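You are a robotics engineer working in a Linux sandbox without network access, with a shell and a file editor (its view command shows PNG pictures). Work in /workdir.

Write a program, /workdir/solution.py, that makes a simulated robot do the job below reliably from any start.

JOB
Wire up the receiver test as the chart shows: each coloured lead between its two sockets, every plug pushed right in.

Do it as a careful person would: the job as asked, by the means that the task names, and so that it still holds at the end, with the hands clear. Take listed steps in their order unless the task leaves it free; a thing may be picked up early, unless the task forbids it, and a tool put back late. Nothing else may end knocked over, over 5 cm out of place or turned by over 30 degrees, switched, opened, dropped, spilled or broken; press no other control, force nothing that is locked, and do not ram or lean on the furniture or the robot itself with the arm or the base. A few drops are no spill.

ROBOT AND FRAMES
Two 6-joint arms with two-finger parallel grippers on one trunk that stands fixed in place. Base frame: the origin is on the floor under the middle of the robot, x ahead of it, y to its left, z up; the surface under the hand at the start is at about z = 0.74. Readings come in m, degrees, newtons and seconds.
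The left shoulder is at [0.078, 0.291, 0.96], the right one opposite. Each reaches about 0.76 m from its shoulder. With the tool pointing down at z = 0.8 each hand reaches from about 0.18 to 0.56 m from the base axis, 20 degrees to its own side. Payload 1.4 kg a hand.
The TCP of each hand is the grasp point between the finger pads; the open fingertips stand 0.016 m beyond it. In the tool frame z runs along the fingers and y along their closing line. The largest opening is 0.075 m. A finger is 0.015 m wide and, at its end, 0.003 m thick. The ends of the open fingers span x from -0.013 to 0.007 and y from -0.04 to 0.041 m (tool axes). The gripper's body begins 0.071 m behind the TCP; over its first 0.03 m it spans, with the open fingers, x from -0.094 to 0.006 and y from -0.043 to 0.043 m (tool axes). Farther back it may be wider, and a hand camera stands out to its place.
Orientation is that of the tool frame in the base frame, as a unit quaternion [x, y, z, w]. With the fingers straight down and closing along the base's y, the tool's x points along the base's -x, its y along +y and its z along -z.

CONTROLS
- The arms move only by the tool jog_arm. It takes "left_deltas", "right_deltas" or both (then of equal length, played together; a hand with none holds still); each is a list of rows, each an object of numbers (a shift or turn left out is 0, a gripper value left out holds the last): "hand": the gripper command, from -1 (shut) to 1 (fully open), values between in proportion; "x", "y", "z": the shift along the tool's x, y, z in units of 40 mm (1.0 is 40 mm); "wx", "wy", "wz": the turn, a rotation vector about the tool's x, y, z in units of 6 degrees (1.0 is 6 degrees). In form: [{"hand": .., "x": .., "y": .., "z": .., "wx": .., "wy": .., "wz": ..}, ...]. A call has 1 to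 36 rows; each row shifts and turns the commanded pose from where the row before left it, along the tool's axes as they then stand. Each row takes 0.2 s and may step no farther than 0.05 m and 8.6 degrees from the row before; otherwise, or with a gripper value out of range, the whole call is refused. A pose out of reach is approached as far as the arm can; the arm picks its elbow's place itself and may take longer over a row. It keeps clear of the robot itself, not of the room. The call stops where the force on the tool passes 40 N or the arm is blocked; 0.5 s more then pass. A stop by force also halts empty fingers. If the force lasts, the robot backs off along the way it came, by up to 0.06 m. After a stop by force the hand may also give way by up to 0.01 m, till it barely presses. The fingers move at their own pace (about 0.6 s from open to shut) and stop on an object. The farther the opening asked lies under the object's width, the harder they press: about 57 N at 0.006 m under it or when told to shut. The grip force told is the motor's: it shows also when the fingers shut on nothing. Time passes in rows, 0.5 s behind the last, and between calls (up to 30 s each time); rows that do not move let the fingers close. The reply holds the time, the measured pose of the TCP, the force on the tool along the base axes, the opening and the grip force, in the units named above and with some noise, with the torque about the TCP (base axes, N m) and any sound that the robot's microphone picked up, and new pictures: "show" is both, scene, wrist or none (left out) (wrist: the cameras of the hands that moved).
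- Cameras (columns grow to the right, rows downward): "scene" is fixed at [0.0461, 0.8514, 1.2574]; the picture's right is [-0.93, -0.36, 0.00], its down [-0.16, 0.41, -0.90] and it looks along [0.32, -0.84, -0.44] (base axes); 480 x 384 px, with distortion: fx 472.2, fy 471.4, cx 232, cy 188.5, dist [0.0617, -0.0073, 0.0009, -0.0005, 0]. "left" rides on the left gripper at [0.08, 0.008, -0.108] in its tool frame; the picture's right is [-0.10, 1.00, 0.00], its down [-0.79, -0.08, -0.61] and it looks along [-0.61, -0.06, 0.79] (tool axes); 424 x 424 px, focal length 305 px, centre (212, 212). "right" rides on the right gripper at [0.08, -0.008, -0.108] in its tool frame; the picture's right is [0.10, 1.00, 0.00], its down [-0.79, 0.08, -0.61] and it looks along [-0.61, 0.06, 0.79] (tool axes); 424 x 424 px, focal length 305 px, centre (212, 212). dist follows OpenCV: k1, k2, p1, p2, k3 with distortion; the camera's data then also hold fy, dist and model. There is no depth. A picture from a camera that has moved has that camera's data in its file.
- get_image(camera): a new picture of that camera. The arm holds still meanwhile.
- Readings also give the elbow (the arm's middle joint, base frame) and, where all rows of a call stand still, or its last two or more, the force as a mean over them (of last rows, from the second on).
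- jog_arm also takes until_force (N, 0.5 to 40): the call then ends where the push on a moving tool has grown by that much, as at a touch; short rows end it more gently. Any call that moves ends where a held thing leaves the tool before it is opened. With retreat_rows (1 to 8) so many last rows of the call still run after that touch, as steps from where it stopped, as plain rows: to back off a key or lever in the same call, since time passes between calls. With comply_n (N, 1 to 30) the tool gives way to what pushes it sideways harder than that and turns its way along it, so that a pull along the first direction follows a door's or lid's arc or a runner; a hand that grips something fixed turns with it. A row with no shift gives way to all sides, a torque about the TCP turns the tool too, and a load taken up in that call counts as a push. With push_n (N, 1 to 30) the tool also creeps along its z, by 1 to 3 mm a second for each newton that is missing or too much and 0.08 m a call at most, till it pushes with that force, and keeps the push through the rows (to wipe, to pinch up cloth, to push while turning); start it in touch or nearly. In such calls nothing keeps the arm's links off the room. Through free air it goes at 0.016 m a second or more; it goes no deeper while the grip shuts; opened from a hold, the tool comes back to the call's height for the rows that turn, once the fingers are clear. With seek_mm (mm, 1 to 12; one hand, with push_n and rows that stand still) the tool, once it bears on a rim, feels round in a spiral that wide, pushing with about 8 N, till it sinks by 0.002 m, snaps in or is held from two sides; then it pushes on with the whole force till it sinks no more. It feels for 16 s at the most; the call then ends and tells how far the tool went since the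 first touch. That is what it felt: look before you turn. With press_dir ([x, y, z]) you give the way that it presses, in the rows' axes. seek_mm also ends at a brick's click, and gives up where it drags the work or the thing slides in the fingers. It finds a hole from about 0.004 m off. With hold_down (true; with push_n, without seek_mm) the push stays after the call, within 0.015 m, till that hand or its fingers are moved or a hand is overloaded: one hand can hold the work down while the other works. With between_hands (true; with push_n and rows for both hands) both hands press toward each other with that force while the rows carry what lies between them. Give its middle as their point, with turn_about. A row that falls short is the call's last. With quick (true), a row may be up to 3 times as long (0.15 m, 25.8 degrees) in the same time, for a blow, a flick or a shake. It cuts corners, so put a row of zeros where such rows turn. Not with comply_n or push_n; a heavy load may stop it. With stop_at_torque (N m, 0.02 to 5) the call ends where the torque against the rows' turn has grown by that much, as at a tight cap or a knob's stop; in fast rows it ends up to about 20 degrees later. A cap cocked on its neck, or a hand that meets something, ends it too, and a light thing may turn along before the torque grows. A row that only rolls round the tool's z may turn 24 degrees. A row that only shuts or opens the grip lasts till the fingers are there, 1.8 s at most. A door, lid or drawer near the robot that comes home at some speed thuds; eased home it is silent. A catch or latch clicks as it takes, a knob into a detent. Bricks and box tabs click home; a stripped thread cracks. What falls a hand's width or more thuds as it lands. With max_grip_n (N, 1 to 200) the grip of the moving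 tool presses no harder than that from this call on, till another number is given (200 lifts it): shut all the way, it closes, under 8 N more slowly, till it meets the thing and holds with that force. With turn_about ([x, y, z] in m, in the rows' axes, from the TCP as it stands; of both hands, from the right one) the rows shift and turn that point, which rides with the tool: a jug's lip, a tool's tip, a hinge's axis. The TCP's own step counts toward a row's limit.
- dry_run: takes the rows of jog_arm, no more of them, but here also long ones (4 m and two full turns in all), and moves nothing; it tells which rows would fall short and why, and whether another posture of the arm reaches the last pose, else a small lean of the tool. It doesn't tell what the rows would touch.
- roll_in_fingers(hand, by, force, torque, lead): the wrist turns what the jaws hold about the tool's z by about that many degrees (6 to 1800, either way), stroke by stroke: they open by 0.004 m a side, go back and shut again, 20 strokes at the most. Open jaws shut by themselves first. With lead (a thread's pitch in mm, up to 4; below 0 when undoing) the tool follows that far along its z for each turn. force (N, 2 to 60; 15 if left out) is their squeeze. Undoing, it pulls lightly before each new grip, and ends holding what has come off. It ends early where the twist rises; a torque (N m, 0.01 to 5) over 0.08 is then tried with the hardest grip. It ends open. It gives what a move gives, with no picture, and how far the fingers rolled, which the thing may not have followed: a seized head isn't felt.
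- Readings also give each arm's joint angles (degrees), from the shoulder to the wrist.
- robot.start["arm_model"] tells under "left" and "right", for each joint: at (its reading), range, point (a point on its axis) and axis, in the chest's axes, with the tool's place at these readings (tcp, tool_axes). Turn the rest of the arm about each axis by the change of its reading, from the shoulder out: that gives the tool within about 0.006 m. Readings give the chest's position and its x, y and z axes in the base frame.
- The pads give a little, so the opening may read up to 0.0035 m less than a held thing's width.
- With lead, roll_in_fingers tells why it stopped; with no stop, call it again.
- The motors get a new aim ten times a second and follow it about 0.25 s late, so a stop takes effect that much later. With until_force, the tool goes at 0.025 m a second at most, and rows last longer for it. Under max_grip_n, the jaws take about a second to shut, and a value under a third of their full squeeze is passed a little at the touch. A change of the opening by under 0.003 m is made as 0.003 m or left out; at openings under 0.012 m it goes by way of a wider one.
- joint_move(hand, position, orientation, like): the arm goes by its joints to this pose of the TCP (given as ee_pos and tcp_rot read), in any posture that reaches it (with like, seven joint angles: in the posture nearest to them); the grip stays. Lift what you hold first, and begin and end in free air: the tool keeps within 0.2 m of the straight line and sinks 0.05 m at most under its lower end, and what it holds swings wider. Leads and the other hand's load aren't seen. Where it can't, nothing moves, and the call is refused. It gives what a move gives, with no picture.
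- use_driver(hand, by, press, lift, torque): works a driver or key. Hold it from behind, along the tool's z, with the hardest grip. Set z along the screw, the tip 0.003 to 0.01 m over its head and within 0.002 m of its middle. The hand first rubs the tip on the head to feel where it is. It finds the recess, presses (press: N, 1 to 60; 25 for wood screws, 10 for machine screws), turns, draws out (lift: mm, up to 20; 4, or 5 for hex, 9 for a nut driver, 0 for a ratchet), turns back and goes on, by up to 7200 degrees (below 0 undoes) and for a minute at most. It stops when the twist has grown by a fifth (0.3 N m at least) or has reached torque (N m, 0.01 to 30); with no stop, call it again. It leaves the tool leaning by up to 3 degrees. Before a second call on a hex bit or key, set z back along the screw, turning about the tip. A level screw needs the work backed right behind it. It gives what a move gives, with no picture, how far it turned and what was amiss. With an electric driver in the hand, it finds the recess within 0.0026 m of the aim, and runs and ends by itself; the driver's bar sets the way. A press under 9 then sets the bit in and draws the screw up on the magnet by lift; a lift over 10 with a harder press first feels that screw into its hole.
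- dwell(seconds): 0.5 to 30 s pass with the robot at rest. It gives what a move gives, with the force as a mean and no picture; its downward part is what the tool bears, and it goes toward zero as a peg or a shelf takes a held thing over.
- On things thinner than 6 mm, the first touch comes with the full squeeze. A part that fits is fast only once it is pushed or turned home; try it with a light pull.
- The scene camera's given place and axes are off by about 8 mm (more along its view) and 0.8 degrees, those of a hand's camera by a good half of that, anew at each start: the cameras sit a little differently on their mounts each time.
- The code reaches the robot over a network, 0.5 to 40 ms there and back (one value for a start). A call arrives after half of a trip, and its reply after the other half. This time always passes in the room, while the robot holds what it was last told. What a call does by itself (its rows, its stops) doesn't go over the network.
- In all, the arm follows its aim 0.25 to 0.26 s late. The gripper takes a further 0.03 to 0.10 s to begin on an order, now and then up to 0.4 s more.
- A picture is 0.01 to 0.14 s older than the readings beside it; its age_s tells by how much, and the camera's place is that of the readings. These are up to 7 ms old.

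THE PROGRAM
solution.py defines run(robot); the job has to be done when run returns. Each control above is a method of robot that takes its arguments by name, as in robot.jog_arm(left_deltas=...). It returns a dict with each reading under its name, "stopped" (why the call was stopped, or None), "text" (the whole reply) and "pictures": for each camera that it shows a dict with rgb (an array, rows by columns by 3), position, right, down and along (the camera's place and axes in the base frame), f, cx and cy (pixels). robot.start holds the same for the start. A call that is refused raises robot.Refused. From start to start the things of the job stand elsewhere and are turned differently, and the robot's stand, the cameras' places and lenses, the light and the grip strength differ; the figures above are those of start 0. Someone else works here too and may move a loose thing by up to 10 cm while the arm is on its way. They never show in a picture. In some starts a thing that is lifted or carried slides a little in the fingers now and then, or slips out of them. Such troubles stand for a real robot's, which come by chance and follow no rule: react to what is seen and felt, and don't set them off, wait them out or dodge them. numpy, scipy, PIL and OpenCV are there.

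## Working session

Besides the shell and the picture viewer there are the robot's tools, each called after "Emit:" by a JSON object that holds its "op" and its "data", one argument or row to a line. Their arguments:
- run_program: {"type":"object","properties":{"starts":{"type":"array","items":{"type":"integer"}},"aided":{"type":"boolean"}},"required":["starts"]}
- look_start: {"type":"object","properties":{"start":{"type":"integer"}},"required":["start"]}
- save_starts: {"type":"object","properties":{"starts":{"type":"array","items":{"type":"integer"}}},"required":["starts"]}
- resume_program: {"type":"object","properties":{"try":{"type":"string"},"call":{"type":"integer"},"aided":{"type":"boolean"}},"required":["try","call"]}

Start 0 reads:
time: 0.0
left_ee_pos: [0.2941, 0.1603, 1.0057]
left_tcp_rot: [0.001, 1.0, 0.003, 0.003]
left_contact_force: [0.4, 0.1, -0.1]
left_torque: [-0.02, 0.04, 0.02]
left_finger_gap: 0.075
left_finger_force: 0.1
left_joint angles: [26.9, 8.7, 0.0, 89.4, 81.8, 90.4, 26.8]
left_elbow: [0.1129, 0.2728, 1.221]
right_ee_pos: [0.2664, -0.0546, 1.0062]
right_tcp_rot: [-0.003, 1.0, 0.004, -0.001]
right_contact_force: [0.1, -0.5, -0.2]
right_torque: [0.0, 0.0, -0.04]
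right_finger_gap: 0.075
right_finger_force: 0.1
right_joint angles: [44.2, 17.6, 0.0, 78.2, 84.0, 89.6, 44.0]
right_elbow: [0.132, -0.23, 1.2121]
chest position: [-0.0001, -0.0001, 0.9601]
chest axes: [[1.0, 0.0004, 0.0], [-0.0004, 1.0, 0.0], [0.0, 0.0, 1.0]]
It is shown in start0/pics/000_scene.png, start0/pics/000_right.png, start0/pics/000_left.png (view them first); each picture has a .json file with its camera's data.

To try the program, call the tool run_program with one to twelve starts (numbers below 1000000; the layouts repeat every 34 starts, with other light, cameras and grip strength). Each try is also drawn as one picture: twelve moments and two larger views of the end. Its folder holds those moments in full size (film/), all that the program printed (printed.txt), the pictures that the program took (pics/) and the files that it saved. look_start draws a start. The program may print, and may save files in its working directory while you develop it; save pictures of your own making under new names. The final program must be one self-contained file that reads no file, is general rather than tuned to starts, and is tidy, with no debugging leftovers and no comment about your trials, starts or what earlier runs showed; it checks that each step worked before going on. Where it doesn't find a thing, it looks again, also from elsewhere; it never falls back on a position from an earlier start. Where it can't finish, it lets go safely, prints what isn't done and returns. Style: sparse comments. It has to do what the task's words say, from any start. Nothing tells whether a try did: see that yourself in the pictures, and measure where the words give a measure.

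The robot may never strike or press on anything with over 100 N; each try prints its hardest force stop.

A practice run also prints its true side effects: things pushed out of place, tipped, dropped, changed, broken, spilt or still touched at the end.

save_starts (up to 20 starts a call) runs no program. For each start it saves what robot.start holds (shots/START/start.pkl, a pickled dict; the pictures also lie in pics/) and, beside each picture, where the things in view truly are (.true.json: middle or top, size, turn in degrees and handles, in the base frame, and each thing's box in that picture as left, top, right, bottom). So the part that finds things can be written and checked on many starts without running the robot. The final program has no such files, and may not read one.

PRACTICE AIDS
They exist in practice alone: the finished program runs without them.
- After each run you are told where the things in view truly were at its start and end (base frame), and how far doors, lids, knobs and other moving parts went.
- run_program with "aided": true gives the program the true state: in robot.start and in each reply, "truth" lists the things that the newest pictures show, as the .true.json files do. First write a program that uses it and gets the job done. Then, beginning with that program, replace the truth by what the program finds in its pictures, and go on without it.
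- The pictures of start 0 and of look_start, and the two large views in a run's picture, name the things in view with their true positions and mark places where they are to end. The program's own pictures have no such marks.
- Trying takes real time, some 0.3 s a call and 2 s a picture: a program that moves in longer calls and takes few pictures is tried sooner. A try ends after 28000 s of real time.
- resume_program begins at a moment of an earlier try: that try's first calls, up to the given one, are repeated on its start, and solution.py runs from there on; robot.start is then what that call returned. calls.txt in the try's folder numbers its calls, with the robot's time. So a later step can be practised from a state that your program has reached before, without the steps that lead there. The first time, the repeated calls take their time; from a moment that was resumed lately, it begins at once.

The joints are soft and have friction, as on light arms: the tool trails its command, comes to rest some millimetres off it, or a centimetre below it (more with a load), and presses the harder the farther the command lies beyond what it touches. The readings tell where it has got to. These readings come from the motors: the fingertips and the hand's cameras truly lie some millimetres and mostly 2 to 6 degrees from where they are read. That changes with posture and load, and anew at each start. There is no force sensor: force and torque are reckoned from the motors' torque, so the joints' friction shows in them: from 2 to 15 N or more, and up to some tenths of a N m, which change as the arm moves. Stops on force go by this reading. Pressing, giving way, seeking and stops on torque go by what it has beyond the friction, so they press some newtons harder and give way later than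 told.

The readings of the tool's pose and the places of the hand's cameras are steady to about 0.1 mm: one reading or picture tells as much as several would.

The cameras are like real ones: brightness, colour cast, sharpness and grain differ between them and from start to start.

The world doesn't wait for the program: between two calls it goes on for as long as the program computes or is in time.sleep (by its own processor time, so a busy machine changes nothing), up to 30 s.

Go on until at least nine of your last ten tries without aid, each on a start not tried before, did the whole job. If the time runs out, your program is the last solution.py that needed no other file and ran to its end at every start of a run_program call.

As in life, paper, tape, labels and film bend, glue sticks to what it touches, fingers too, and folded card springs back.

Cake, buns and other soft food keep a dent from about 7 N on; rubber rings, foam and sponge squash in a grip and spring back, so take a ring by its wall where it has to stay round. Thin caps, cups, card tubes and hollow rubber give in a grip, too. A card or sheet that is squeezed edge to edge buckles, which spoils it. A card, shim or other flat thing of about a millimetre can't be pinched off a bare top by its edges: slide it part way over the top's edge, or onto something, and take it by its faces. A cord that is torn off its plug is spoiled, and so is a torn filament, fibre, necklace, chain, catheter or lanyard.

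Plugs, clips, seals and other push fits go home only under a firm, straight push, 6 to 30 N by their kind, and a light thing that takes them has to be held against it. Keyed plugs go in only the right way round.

```bash
cd /workdir; ls -laR . | head -50; cat start0/pics/*.json; nproc; python3 -V; pip list 2>/dev/null
```

```text
.:
total 16
drwxr-xr-x  4 agent agent 4096 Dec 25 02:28 .
drwxr-xr-x 22 root  root  4096 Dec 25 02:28 ..
drwxr-xr-x  2 agent agent 4096 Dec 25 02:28 pics
drwxr-xr-x  3 agent agent 4096 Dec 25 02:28 start0

./pics:
total 8
drwxr-xr-x 2 agent agent 4096 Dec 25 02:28 .
drwxr-xr-x 4 agent agent 4096 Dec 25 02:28 ..

./start0:
total 12
drwxr-xr-x 3 agent agent 4096 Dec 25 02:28 .
drwxr-xr-x 4 agent agent 4096 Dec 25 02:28 ..
drwxr-xr-x 2 agent agent 4096 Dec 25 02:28 pics

./start0/pics:
total 744
drwxr-xr-x 2 agent agent   4096 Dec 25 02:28 .
drwxr-xr-x 3 agent agent   4096 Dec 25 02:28 ..
-rw-r--r-- 1 agent agent    199 Jan  1  1970 000_left.json
-rw-r--r-- 1 agent agent 239343 Jan  1  1970 000_left.png
-rw-r--r-- 1 agent agent    198 Jan  1  1970 000_right.json
-rw-r--r-- 1 agent agent 235417 Jan  1  1970 000_right.png
-rw-r--r-- 1 agent agent    277 Jan  1  1970 000_scene.json
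-rw-r--r-- 1 agent agent 259407 Jan  1  1970 000_scene.png
{"position": [0.2147, 0.1682, 1.1126], "right": [0.0986, 0.9951, 0.0056], "down": [0.7835, -0.0811, 0.6161], "along": [0.6136, -0.0564, -0.7876], "f": 305.0, "cx": 212.0, "cy": 212.0, "age_s": 0.022}{"position": [0.1866, -0.064, 1.1146], "right": [-0.1015, 0.9948, 0.0081], "down": [0.7877, 0.0755, 0.6114], "along": [0.6076, 0.0685, -0.7913], "f": 305.0, "cx": 212.0, "cy": 212.0, "age_s": 0.023}{"position": [0.0461, 0.8514, 1.2574], "right": [-0.9332, -0.3593, 0.0], "down": [-0.1591, 0.4134, -0.8966], "along": [0.3221, -0.8367, -0.4429], "f": 472.2, "cx": 232.0, "cy": 188.5, "fy": 471.4, "dist": [0.0617, -0.0073, 0.0009, -0.0005, 0], "model": "radial", "age_s": 0.04}2
Python 3.13.15
```

View /workdir/start0/pics/000_scene.png

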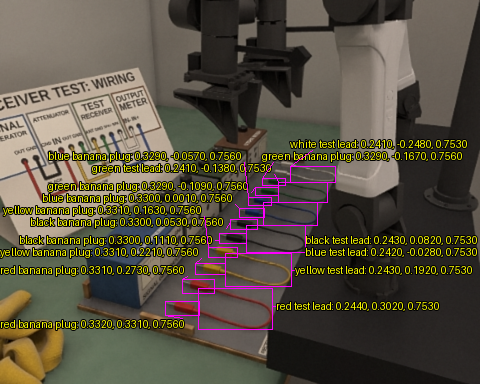

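View /workdir/start0/pics/000_right.png

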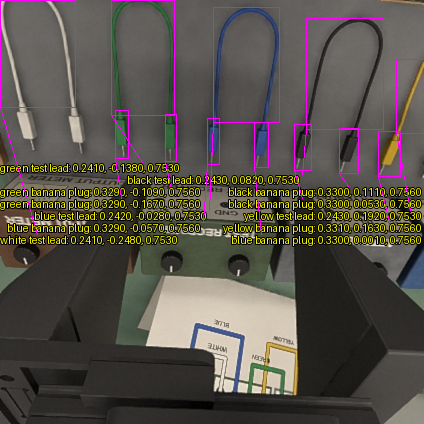

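View /workdir/start0/pics/000_left.png

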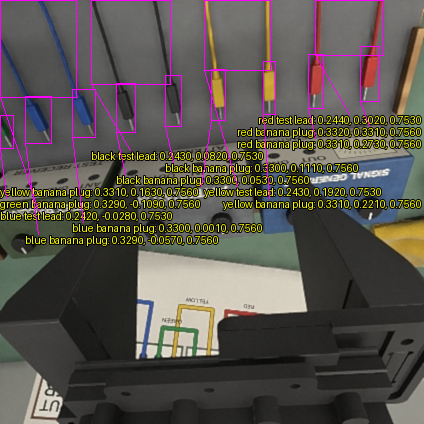

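Emit:
{"op": "save_starts", "data": {
  "starts": [0,1,2,3,4,5,6,7,8,9,10,11,12,13,14,15,16]
}}

```text
shots/0: start.pkl, pics/000_scene.true.json, pics/000_right.true.json, pics/000_left.true.json
shots/1: start.pkl, pics/000_scene.true.json, pics/000_right.true.json, pics/000_left.true.json
shots/2: start.pkl, pics/000_scene.true.json, pics/000_right.true.json, pics/000_left.true.json
shots/3: start.pkl, pics/000_scene.true.json, pics/000_right.true.json, pics/000_left.true.json
shots/4: start.pkl, pics/000_scene.true.json, pics/000_right.true.json, pics/000_left.true.json
shots/5: start.pkl, pics/000_scene.true.json, pics/000_right.true.json, pics/000_left.true.json
shots/6: start.pkl, pics/000_scene.true.json, pics/000_right.true.json, pics/000_left.true.json
shots/7: start.pkl, pics/000_scene.true.json, pics/000_right.true.json, pics/000_left.true.json
shots/8: start.pkl, pics/000_scene.true.json, pics/000_right.true.json, pics/000_left.true.json
shots/9: start.pkl, pics/000_scene.true.json, pics/000_right.true.json, pics/000_left.true.json
shots/10: start.pkl, pics/000_scene.true.json, pics/000_right.true.json, pics/000_left.true.json
shots/11: start.pkl, pics/000_scene.true.json, pics/000_right.true.json, pics/000_left.true.json
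shots/12: start.pkl, pics/000_scene.true.json, pics/000_right.true.json, pics/000_left.true.json
shots/13: start.pkl, pics/000_scene.true.json, pics/000_right.true.json, pics/000_left.true.json
shots/14: start.pkl, pics/000_scene.true.json, pics/000_right.true.json, pics/000_left.true.json
shots/15: start.pkl, pics/000_scene.true.json, pics/000_right.true.json, pics/000_left.true.json
shots/16: start.pkl, pics/000_scene.true.json, pics/000_right.true.json, pics/000_left.true.json
```

```bash
cd /workdir; ls -R shots | head -40; ls pics; python3 -c "
import numpy, scipy, cv2, PIL; print(numpy.__version__, scipy.__version__, cv2.__version__, PIL.__version__)"; python3 -c "import matplotlib" ; python3 -c "import sklearn"; python3 -c "import torch"; free -g; which gcc g++ cc; fc-list | head
```

```text
shots:
0
1
10
11
12
13
14
15
16
2
3
4
5
6
7
8
9

shots/0:
pics
start.pkl

shots/0/pics:
000_left.json
000_left.png
000_left.true.json
000_right.json
000_right.png
000_right.true.json
000_scene.json
000_scene.png
000_scene.true.json

shots/1:
pics
start.pkl

shots/1/pics:
000_left.json
2.3.5 1.16.1 4.12.0 12.3.0
               total        used        free      shared  buff/cache   available
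Mem:               3           0           3           0           0           3
Swap:              0           0           0Traceback (most recent call last):
  File "<string>", line 1, in <module>
    import matplotlib
ModuleNotFoundError: No module named 'matplotlib'
Traceback (most recent call last):
  File "<string>", line 1, in <module>
    import sklearn
ModuleNotFoundError: No module named 'sklearn'
Traceback (most recent call last):
  File "<string>", line 1, in <module>
    import torch
ModuleNotFoundError: No module named 'torch'
which: no gcc in (/usr/local/sbin:/usr/local/bin:/usr/sbin:/usr/bin:/sbin:/bin)
which: no g++ in (/usr/local/sbin:/usr/local/bin:/usr/sbin:/usr/bin:/sbin:/bin)
which: no cc in (/usr/local/sbin:/usr/local/bin:/usr/sbin:/usr/bin:/sbin:/bin)
bash: fc-list: command not found
```

```bash
cd /workdir; python3 -c "
import pickle, json
d=pickle.load(open('shots/0/start.pkl','rb'))
for k,v in d.items():
    if k=='pictures':
        for c,p in v.items(): print(c,{a:(b if a!='rgb' else b.shape) for a,b in p.items()})
    else: print(k, v)
"; for c in scene left right; do echo $c; python3 -c "
import json
d=json.load(open('shots/0/pics/000_$c.true.json'))
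print(type(d))
for t in (d if isinstance(d,list) else d.items()): print(t)
"; done
```

```text
stopped None
text time: 0.0
left_ee_pos: [0.2941, 0.1603, 1.0057]
left_tcp_rot: [0.001, 1.0, 0.003, 0.003]
left_contact_force: [0.4, 0.1, -0.1]
left_torque: [-0.02, 0.04, 0.02]
left_finger_gap: 0.075
left_finger_force: 0.1
left_joint angles: [26.9, 8.7, 0.0, 89.4, 81.8, 90.4, 26.8]
left_elbow: [0.1129, 0.2728, 1.221]
right_ee_pos: [0.2664, -0.0546, 1.0062]
right_tcp_rot: [-0.003, 1.0, 0.004, -0.001]
right_contact_force: [0.1, -0.5, -0.2]
right_torque: [0.0, 0.0, -0.04]
right_finger_gap: 0.075
right_finger_force: 0.1
right_joint angles: [44.2, 17.6, 0.0, 78.2, 84.0, 89.6, 44.0]
right_elbow: [0.132, -0.23, 1.2121]
chest position: [-0.0001, -0.0001, 0.9601]
chest axes: [[1.0, 0.0004, 0.0], [-0.0004, 1.0, 0.0], [0.0, 0.0, 1.0]]
time 0.0
left_ee_pos [0.2941, 0.1603, 1.0057]
left_tcp_rot [0.001, 1.0, 0.003, 0.003]
left_contact_force [0.4, 0.1, -0.1]
left_torque [-0.02, 0.04, 0.02]
left_finger_gap 0.075
left_finger_force 0.1
left_joint angles [26.9, 8.7, 0.0, 89.4, 81.8, 90.4, 26.8]
left_elbow [0.1129, 0.2728, 1.221]
right_ee_pos [0.2664, -0.0546, 1.0062]
right_tcp_rot [-0.003, 1.0, 0.004, -0.001]
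right_contact_force [0.1, -0.5, -0.2]
right_torque [0.0, 0.0, -0.04]
right_finger_gap 0.075
right_finger_force 0.1
right_joint angles [44.2, 17.6, 0.0, 78.2, 84.0, 89.6, 44.0]
right_elbow [0.132, -0.23, 1.2121]
chest position [-0.0001, -0.0001, 0.9601]
chest axes [[1.0, 0.0004, 0.0], [-0.0004, 1.0, 0.0], [0.0, 0.0, 1.0]]
scene {'position': array([0.0461, 0.8514, 1.2574]), 'right': array([-0.9332, -0.3593,  0.    ]), 'down': array([-0.1591,  0.4134, -0.8966]), 'along': array([ 0.3221, -0.8367, -0.4429]), 'f': 472.2, 'cx': 232.0, 'cy': 188.5, 'fy': 471.4, 'dist': array([ 0.0617, -0.0073,  0.0009, -0.0005,  0.    ]), 'model': 'radial', 'age_s': 0.04, 'rgb': (384, 480, 3)}
right {'position': array([ 0.1866, -0.064 ,  1.1146]), 'right': array([-0.1015,  0.9948,  0.0081]), 'down': array([0.7877, 0.0755, 0.6114]), 'along': array([ 0.6076,  0.0685, -0.7913]), 'f': 305.0, 'cx': 212.0, 'cy': 212.0, 'age_s': 0.023, 'rgb': (424, 424, 3)}
left {'position': array([0.2147, 0.1682, 1.1126]), 'right': array([0.0986, 0.9951, 0.0056]), 'down': array([ 0.7835, -0.0811,  0.6161]), 'along': array([ 0.6136, -0.0564, -0.7876]), 'f': 305.0, 'cx': 212.0, 'cy': 212.0, 'age_s': 0.022, 'rgb': (424, 424, 3)}
arm_model {'left': {'at': [26.89, 8.66, 0.0, 89.37, 81.82, 90.38, 26.81], 'range': [[-148.0, 173.0], [-88.0, 118.0], [0.0, 0.0], [2.0, 175.0], [-88.0, 88.0], [2.0, 178.0], [-118.0, 118.0]], 'point': [[0.06, 0.3, -0.0409], [0.0778, 0.2909, 0.0], [0.0778, 0.2909, 0.0], [0.1133, 0.273, 0.261], [0.3371, 0.1594, 0.2862], [0.3725, 0.1415, 0.2123], [0.3375, 0.1595, 0.1769]], 'axis': [[0.0, 0.0, -1.0], [0.4523, 0.8919, 0.0], [0.0, 0.0, 0.0], [0.4523, 0.8919, 0.0], [0.4523, 0.8919, 0.0], [0.8919, -0.4523, 0.0026], [-0.0053, -0.0047, 1.0]], 'slides': [False, False, False, False, False, False, False], 'tcp':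 [0.2942, 0.1602, 0.0456], 'tool_axes': [[-1.0, 0.0015, -0.0053], [0.0015, 1.0, 0.0047], [0.0053, 0.0047, -1.0]]}, 'right': {'at': [44.24, 17.63, 0.0, 78.18, 83.97, 89.58, 44.01], 'range': [[-148.0, 173.0], [-88.0, 118.0], [0.0, 0.0], [2.0, 175.0], [-88.0, 88.0], [2.0, 178.0], [-118.0, 118.0]], 'point': [[0.06, -0.3, -0.0409], [0.0743, -0.286, 0.0], [0.0743, -0.286, 0.0], [0.1316, -0.2303, 0.2516], [0.3106, -0.056, 0.2865], [0.3391, -0.0282, 0.2127], [0.3107, -0.0555, 0.1772]], 'axis': [[0.0, 0.0, 1.0], [-0.6977, 0.7164, 0.0], [0.0, 0.0, 0.0], [-0.6977, 0.7164, 0.0], [-0.6977, 0.7164, 0.0], [-0.7164, -0.6976, -0.0039], [-0.0024, 0.0079, -1.0]], 'slides': [False, False, False, False, False, False, False], 'tcp': [0.2664, -0.0546, 0.0463], 'tool_axes': [[-1.0, -0.004, 0.0023], [-0.004, 1.0, 0.0079], [-0.0024, 0.0079, -1.0]]}}
scene
<class 'dict'>
('time_s', 0.0)
('things', [{'name': 'red test lead', 'centre': [0.244, 0.302, 0.753], 'corners': [[0.203, 0.323, 0.752], [0.203, 0.282, 0.752], [0.304, 0.273, 0.756], [0.305, 0.331, 0.756]], 'top_z': 0.756, 'box': [198, 288, 272, 329]}, {'name': 'red banana plug', 'centre': [0.332, 0.331, 0.756], 'size': [0.012, 0.012, 0.058], 'yaw': -90.0, 'tilt': 90, 'foot_top_z': [0.75, 0.762], 'box': [165, 301, 199, 315]}, {'name': 'red banana plug', 'centre': [0.331, 0.273, 0.756], 'size': [0.012, 0.012, 0.058], 'yaw': -90.0, 'tilt': 90, 'foot_top_z': [0.75, 0.762], 'box': [182, 279, 214, 293]}, {'name': 'black test lead', 'centre': [0.243, 0.082, 0.753], 'corners': [[0.202, 0.103, 0.752], [0.202, 0.062, 0.752], [0.303, 0.053, 0.756], [0.303, 0.111, 0.756]], 'top_z': 0.756, 'box': [246, 225, 305, 252]}, {'name': 'black banana plug', 'centre': [0.33, 0.111, 0.756], 'size': [0.012, 0.012, 0.058], 'yaw': -90.0, 'tilt': 90, 'foot_top_z': [0.75,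 0.762], 'box': [219, 233, 246, 243]}, {'name': 'black banana plug', 'centre': [0.33, 0.053, 0.756], 'size': [0.012, 0.012, 0.058], 'yaw': -90.0, 'tilt': 90, 'foot_top_z': [0.75, 0.762], 'box': [230, 219, 257, 229]}, {'name': 'yellow test lead', 'centre': [0.243, 0.192, 0.753], 'corners': [[0.203, 0.213, 0.752], [0.202, 0.172, 0.752], [0.304, 0.163, 0.756], [0.304, 0.221, 0.756]], 'top_z': 0.756, 'box': [225, 253, 291, 286]}, {'name': 'yellow banana plug', 'centre': [0.331, 0.221, 0.756], 'size': [0.012, 0.012, 0.058], 'yaw': -90.0, 'tilt': 90, 'foot_top_z': [0.75, 0.762], 'box': [195, 263, 225, 274]}, {'name': 'yellow banana plug', 'centre': [0.331, 0.163, 0.756], 'size': [0.012, 0.012, 0.058], 'yaw': -90.0, 'tilt': 90, 'foot_top_z': [0.75, 0.762], 'box': [208, 247, 237, 257]}, {'name': 'green test lead', 'centre': [0.241, -0.138, 0.753], 'corners': [[0.2, -0.117, 0.752], [0.2, -0.158, 0.752], [0.302, -0.167, 0.756], [0.302, -0.109, 0.756]], 'top_z': 0.756, 'box': [278, 182, 327, 202]}, {'name': 'green banana plug', 'centre': [0.329, -0.109, 0.756], 'size': [0.012, 0.012, 0.058], 'yaw': -90.0, 'tilt': 90, 'foot_top_z': [0.75, 0.762], 'box': [255, 187, 278, 195]}, {'name': 'green banana plug', 'centre': [0.329, -0.167, 0.756], 'size': [0.012, 0.012, 0.058], 'yaw': -90.0, 'tilt': 90, 'foot_top_z': [0.75, 0.762], 'box': [262, 178, 285, 185]}, {'name': 'blue test lead', 'centre': [0.242, -0.028, 0.753], 'corners': [[0.201, -0.007, 0.752], [0.201, -0.048, 0.752], [0.302, -0.057, 0.756], [0.303, 0.001, 0.756]], 'top_z': 0.756, 'box': [263, 202, 317, 225]}, {'name': 'blue banana plug', 'centre': [0.33, 0.001, 0.756], 'size': [0.012, 0.012, 0.058], 'yaw': -90.0, 'tilt': 90, 'foot_top_z': [0.75, 0.762], 'box': [239, 208, 264, 217]}, {'name': 'blue banana plug', 'centre': [0.329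, -0.057, 0.756], 'size': [0.012, 0.012, 0.058], 'yaw': -90.0, 'tilt': 90, 'foot_top_z': [0.75, 0.762], 'box': [248, 197, 271, 205]}, {'name': 'white test lead', 'centre': [0.241, -0.248, 0.753], 'corners': [[0.2, -0.227, 0.752], [0.2, -0.268, 0.752], [0.301, -0.277, 0.756], [0.301, -0.219, 0.756]], 'top_z': 0.756, 'box': [290, 166, 335, 182]}])
left
<class 'dict'>
('time_s', 0.0)
('things', [{'name': 'red test lead', 'centre': [0.244, 0.302, 0.753], 'corners': [[0.203, 0.323, 0.752], [0.203, 0.282, 0.752], [0.304, 0.273, 0.756], [0.305, 0.331, 0.756]], 'top_z': 0.756, 'box': [315, 0, 383, 55]}, {'name': 'red banana plug', 'centre': [0.332, 0.331, 0.756], 'size': [0.012, 0.012, 0.058], 'yaw': -90.0, 'tilt': 90, 'foot_top_z': [0.75, 0.762], 'box': [360, 46, 379, 101]}, {'name': 'red banana plug', 'centre': [0.331, 0.273, 0.756], 'size': [0.012, 0.012, 0.058], 'yaw': -90.0, 'tilt': 90, 'foot_top_z': [0.75, 0.762], 'box': [308, 54, 323, 108]}, {'name': 'black test lead', 'centre': [0.243, 0.082, 0.753], 'corners': [[0.202, 0.103, 0.752], [0.202, 0.062, 0.752], [0.303, 0.053, 0.756], [0.303, 0.111, 0.756]], 'top_z': 0.756, 'box': [91, 0, 170, 84]}, {'name': 'black banana plug', 'centre': [0.33, 0.111, 0.756], 'size': [0.012, 0.012, 0.058], 'yaw': -90.0, 'tilt': 90, 'foot_top_z': [0.75, 0.762], 'box': [165, 75, 181, 126]}, {'name': 'black banana plug', 'centre': [0.33, 0.053, 0.756], 'size': [0.012, 0.012, 0.058], 'yaw': -90.0, 'tilt': 90, 'foot_top_z': [0.75, 0.762], 'box': [116, 83, 135, 132]}, {'name': 'yellow test lead', 'centre': [0.243, 0.192, 0.753], 'corners': [[0.203, 0.213, 0.752], [0.202, 0.172, 0.752], [0.304, 0.163, 0.756], [0.304, 0.221, 0.756]], 'top_z': 0.756, 'box': [204, 0, 270, 70]}, {'name': 'yellow banana plug', 'centre': [0.331, 0.221, 0.756], 'size': [0.012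, 0.012, 0.058], 'yaw': -90.0, 'tilt': 90, 'foot_top_z': [0.75, 0.762], 'box': [263, 61, 275, 114]}, {'name': 'yellow banana plug', 'centre': [0.331, 0.163, 0.756], 'size': [0.012, 0.012, 0.058], 'yaw': -90.0, 'tilt': 90, 'foot_top_z': [0.75, 0.762], 'box': [211, 69, 225, 120]}, {'name': 'green test lead', 'centre': [0.241, -0.138, 0.753], 'corners': [[0.2, -0.117, 0.752], [0.2, -0.158, 0.752], [0.302, -0.167, 0.756], [0.302, -0.109, 0.756]], 'top_z': 0.756}, {'name': 'green banana plug', 'centre': [0.329, -0.109, 0.756], 'size': [0.012, 0.012, 0.058], 'yaw': -90.0, 'tilt': 90, 'foot_top_z': [0.75, 0.762], 'box': [0, 115, 13, 148]}, {'name': 'green banana plug', 'centre': [0.329, -0.167, 0.756], 'size': [0.012, 0.012, 0.058], 'yaw': -90.0, 'tilt': 90, 'foot_top_z': [0.75, 0.762]}, {'name': 'blue test lead', 'centre': [0.242, -0.028, 0.753], 'corners': [[0.201, -0.007, 0.752], [0.201, -0.048, 0.752], [0.302, -0.057, 0.756], [0.303, 0.001, 0.756]], 'top_z': 0.756, 'box': [0, 0, 76, 97]}, {'name': 'blue banana plug', 'centre': [0.33, 0.001, 0.756], 'size': [0.012, 0.012, 0.058], 'yaw': -90.0, 'tilt': 90, 'foot_top_z': [0.75, 0.762], 'box': [72, 89, 95, 137]}, {'name': 'blue banana plug', 'centre': [0.329, -0.057, 0.756], 'size': [0.012, 0.012, 0.058], 'yaw': -90.0, 'tilt': 90, 'foot_top_z': [0.75, 0.762], 'box': [25, 96, 51, 143]}, {'name': 'white test lead', 'centre': [0.241, -0.248, 0.753], 'corners': [[0.2, -0.227, 0.752], [0.2, -0.268, 0.752], [0.301, -0.277, 0.756], [0.301, -0.219, 0.756]], 'top_z': 0.756}])
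right
<class 'dict'>
('time_s', 0.0)
('things', [{'name': 'red test lead', 'centre': [0.244, 0.302, 0.753], 'corners': [[0.203, 0.323, 0.752], [0.203, 0.282, 0.752], [0.304, 0.273, 0.756], [0.305, 0.331, 0.756]], 'top_z': 0.756}, {'name': 'red banana plug', 'centre': [0.332, 0.331, 0.756], 'size': [0.012, 0.012, 0.058], 'yaw': -90.0, 'tilt': 90, 'foot_top_z': [0.75, 0.762]}, {'name': 'red banana plug', 'centre': [0.331, 0.273, 0.756], 'size': [0.012, 0.012, 0.058], 'yaw': -90.0, 'tilt': 90, 'foot_top_z': [0.75, 0.762]}, {'name': 'black test lead', 'centre': [0.243, 0.082, 0.753], 'corners': [[0.202, 0.103, 0.752], [0.202, 0.062, 0.752], [0.303, 0.053, 0.756], [0.303, 0.111, 0.756]], 'top_z': 0.756, 'box': [306, 18, 383, 129]}, {'name': 'black banana plug', 'centre': [0.33, 0.111, 0.756], 'size': [0.012, 0.012, 0.058], 'yaw': -90.0, 'tilt': 90, 'foot_top_z': [0.75, 0.762], 'box': [339, 128, 358, 173]}, {'name': 'black banana plug', 'centre': [0.33, 0.053, 0.756], 'size': [0.012, 0.012, 0.058], 'yaw': -90.0, 'tilt': 90, 'foot_top_z': [0.75, 0.762], 'box': [294, 124, 311, 170]}, {'name': 'yellow test lead', 'centre': [0.243, 0.192, 0.753], 'corners': [[0.203, 0.213, 0.752], [0.202, 0.172, 0.752], [0.304, 0.163, 0.756], [0.304, 0.221, 0.756]], 'top_z': 0.756, 'box': [396, 59, 424, 133]}, {'name': 'yellow banana plug', 'centre': [0.331, 0.221, 0.756], 'size': [0.012, 0.012, 0.058], 'yaw': -90.0, 'tilt': 90, 'foot_top_z': [0.75, 0.762]}, {'name': 'yellow banana plug', 'centre': [0.331, 0.163, 0.756], 'size': [0.012, 0.012, 0.058], 'yaw': -90.0, 'tilt': 90, 'foot_top_z': [0.75, 0.762], 'box': [378, 131, 400, 176]}, {'name': 'green test lead', 'centre': [0.241, -0.138, 0.753], 'corners': [[0.2, -0.117, 0.752], [0.2, -0.158, 0.752], [0.302, -0.167, 0.756], [0.302, -0.109, 0.756]],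 'top_z': 0.756, 'box': [111, 0, 174, 115]}, {'name': 'green banana plug', 'centre': [0.329, -0.109, 0.756], 'size': [0.012, 0.012, 0.058], 'yaw': -90.0, 'tilt': 90, 'foot_top_z': [0.75, 0.762], 'box': [165, 114, 176, 161]}, {'name': 'green banana plug', 'centre': [0.329, -0.167, 0.756], 'size': [0.012, 0.012, 0.058], 'yaw': -90.0, 'tilt': 90, 'foot_top_z': [0.75, 0.762], 'box': [115, 110, 128, 158]}, {'name': 'blue test lead', 'centre': [0.242, -0.028, 0.753], 'corners': [[0.201, -0.007, 0.752], [0.201, -0.048, 0.752], [0.302, -0.057, 0.756], [0.303, 0.001, 0.756]], 'top_z': 0.756, 'box': [213, 7, 279, 122]}, {'name': 'blue banana plug', 'centre': [0.33, 0.001, 0.756], 'size': [0.012, 0.012, 0.058], 'yaw': -90.0, 'tilt': 90, 'foot_top_z': [0.75, 0.762], 'box': [254, 122, 268, 167]}, {'name': 'blue banana plug', 'centre': [0.329, -0.057, 0.756], 'size': [0.012, 0.012, 0.058], 'yaw': -90.0, 'tilt': 90, 'foot_top_z': [0.75, 0.762], 'box': [207, 118, 219, 164]}, {'name': 'white test lead', 'centre': [0.241, -0.248, 0.753], 'corners': [[0.2, -0.227, 0.752], [0.2, -0.268, 0.752], [0.301, -0.277, 0.756], [0.301, -0.219, 0.756]], 'top_z': 0.756, 'box': [0, 0, 75, 107]}])
```

```bash
cd /workdir; mkdir -p v; cat > mont.py <<'E'
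import sys, cv2, numpy as np
def mont(files, out, cols=3, scale=1.0, label=True):
    ims=[]
    for f in files:
        im=cv2.imread(f) if isinstance(f,str) else f.copy()
        im=cv2.resize(im,None,fx=scale,fy=scale,interpolation=cv2.INTER_CUBIC)
        if label and isinstance(f,str): cv2.putText(im,f[-32:],(3,12),0,0.4,(0,255,255),1)
        ims.append(im)
    H=max(i.shape[0] for i in ims); W=max(i.shape[1] for i in ims)
    rows=(len(ims)+cols-1)//cols
    M=np.zeros((H*rows,W*cols,3),np.uint8)
    for k,i in enumerate(ims):
        M[k//cols*H:k//cols*H+i.shape[0],k%cols*W:k%cols*W+i.shape[1]]=i
    cv2.imwrite(out,M)
if __name__=='__main__':
    mont(sys.argv[4:],sys.argv[1],int(sys.argv[2]),float(sys.argv[3]))
E
python3 mont.py v/a.png 1 3 shots/0/pics/000_scene.png; python3 mont.py v/b.png 2 2 shots/0/pics/000_right.png shots/0/pics/000_left.png;  python3 mont.py v/c.png 4 1 shots/{1,2,3,4,5,6,7,8,9,10,11,12}/pics/000_scene.png
```

```text
(no output)
```

View /workdir/v/a.png

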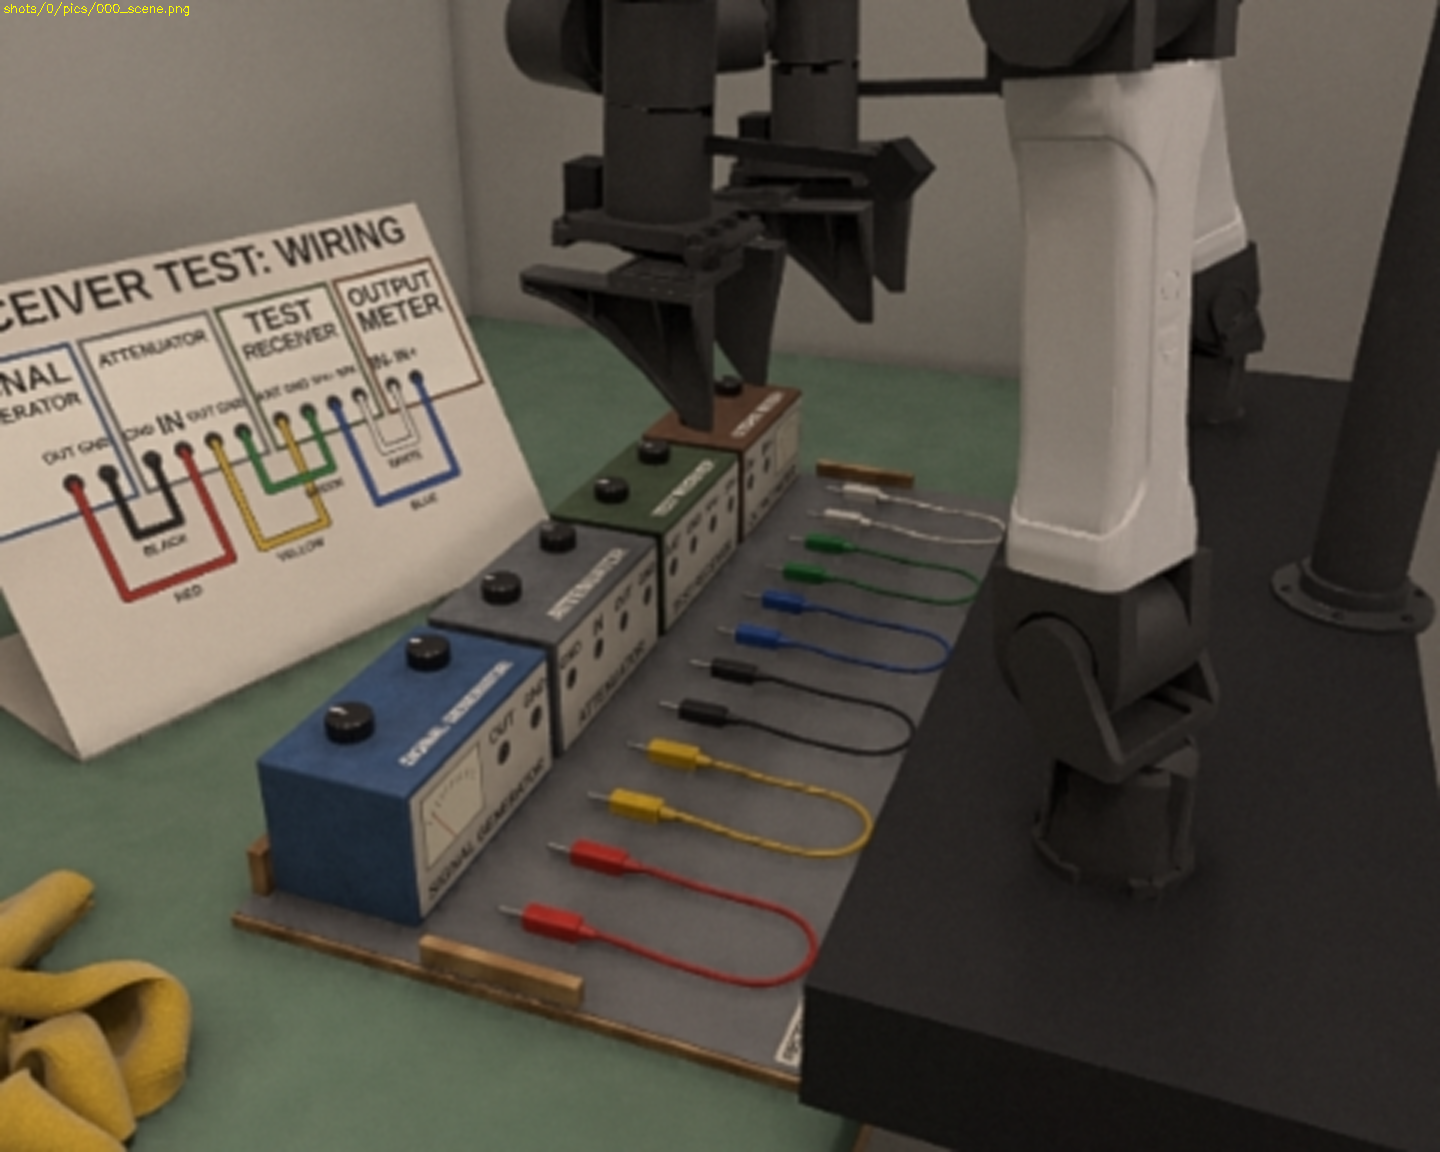

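View /workdir/v/b.png

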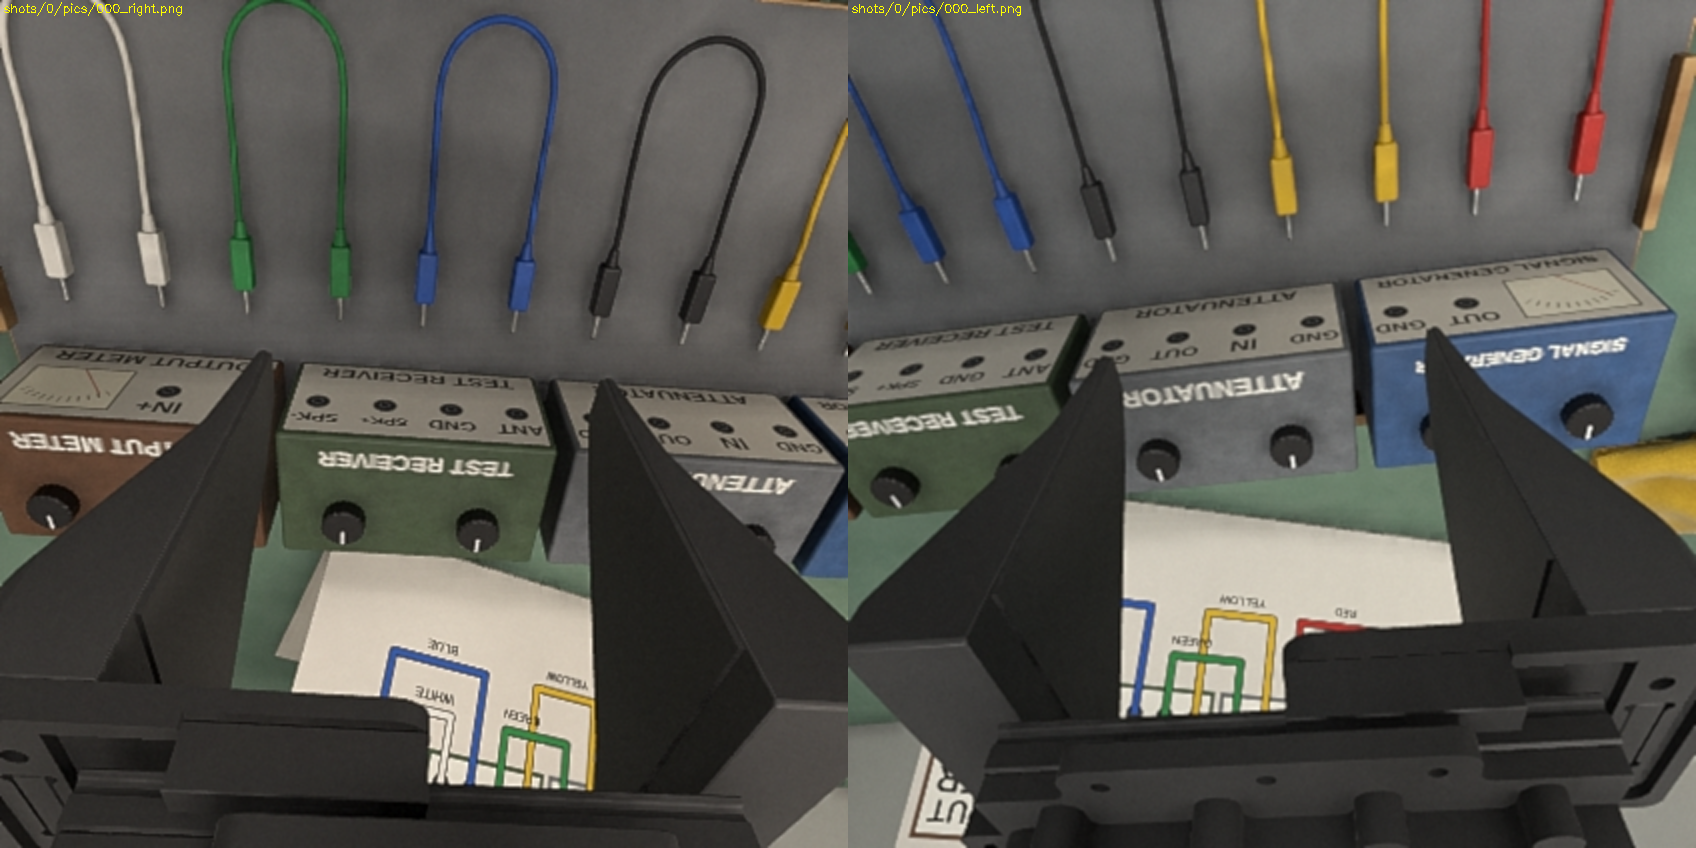

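View /workdir/v/c.png

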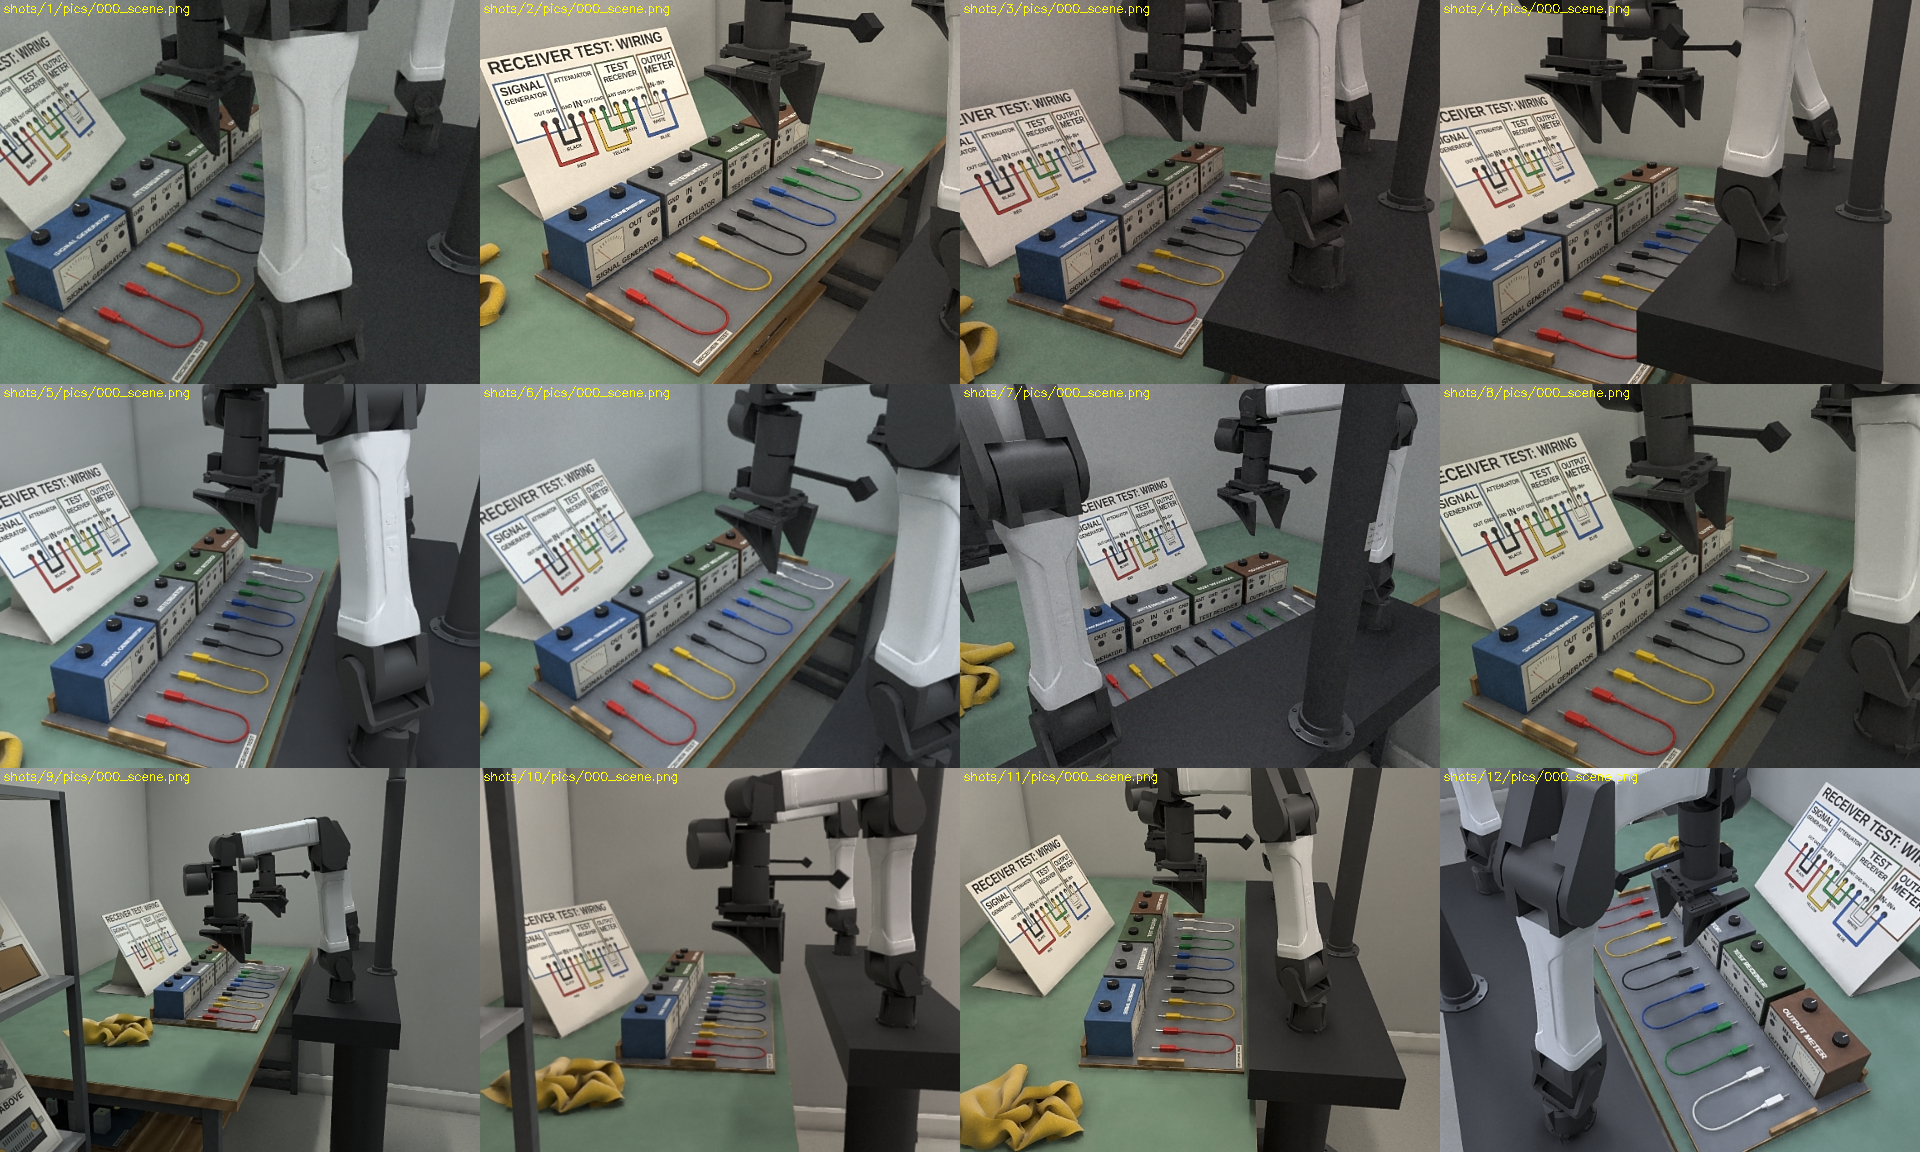

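Emit:
{"op": "save_starts", "data": {
  "starts": [17,18,19,20,21,22,23,24,25,26,27,28,29,30,31,32,33]
}}

```text
shots/17: start.pkl, pics/000_scene.true.json, pics/000_right.true.json, pics/000_left.true.json
shots/18: start.pkl, pics/000_scene.true.json, pics/000_right.true.json, pics/000_left.true.json
shots/19: start.pkl, pics/000_scene.true.json, pics/000_right.true.json, pics/000_left.true.json
shots/20: start.pkl, pics/000_scene.true.json, pics/000_right.true.json, pics/000_left.true.json
shots/21: start.pkl, pics/000_scene.true.json, pics/000_right.true.json, pics/000_left.true.json
shots/22: start.pkl, pics/000_scene.true.json, pics/000_right.true.json, pics/000_left.true.json
shots/23: start.pkl, pics/000_scene.true.json, pics/000_right.true.json, pics/000_left.true.json
shots/24: start.pkl, pics/000_scene.true.json, pics/000_right.true.json, pics/000_left.true.json
shots/25: start.pkl, pics/000_scene.true.json, pics/000_right.true.json, pics/000_left.true.json
shots/26: start.pkl, pics/000_scene.true.json, pics/000_right.true.json, pics/000_left.true.json
shots/27: start.pkl, pics/000_scene.true.json, pics/000_right.true.json, pics/000_left.true.json
shots/28: start.pkl, pics/000_scene.true.json, pics/000_right.true.json, pics/000_left.true.json
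shots/29: start.pkl, pics/000_scene.true.json, pics/000_right.true.json, pics/000_left.true.json
shots/30: start.pkl, pics/000_scene.true.json, pics/000_right.true.json, pics/000_left.true.json
shots/31: start.pkl, pics/000_scene.true.json, pics/000_right.true.json, pics/000_left.true.json
shots/32: start.pkl, pics/000_scene.true.json, pics/000_right.true.json, pics/000_left.true.json
shots/33: start.pkl, pics/000_scene.true.json, pics/000_right.true.json, pics/000_left.true.json
```

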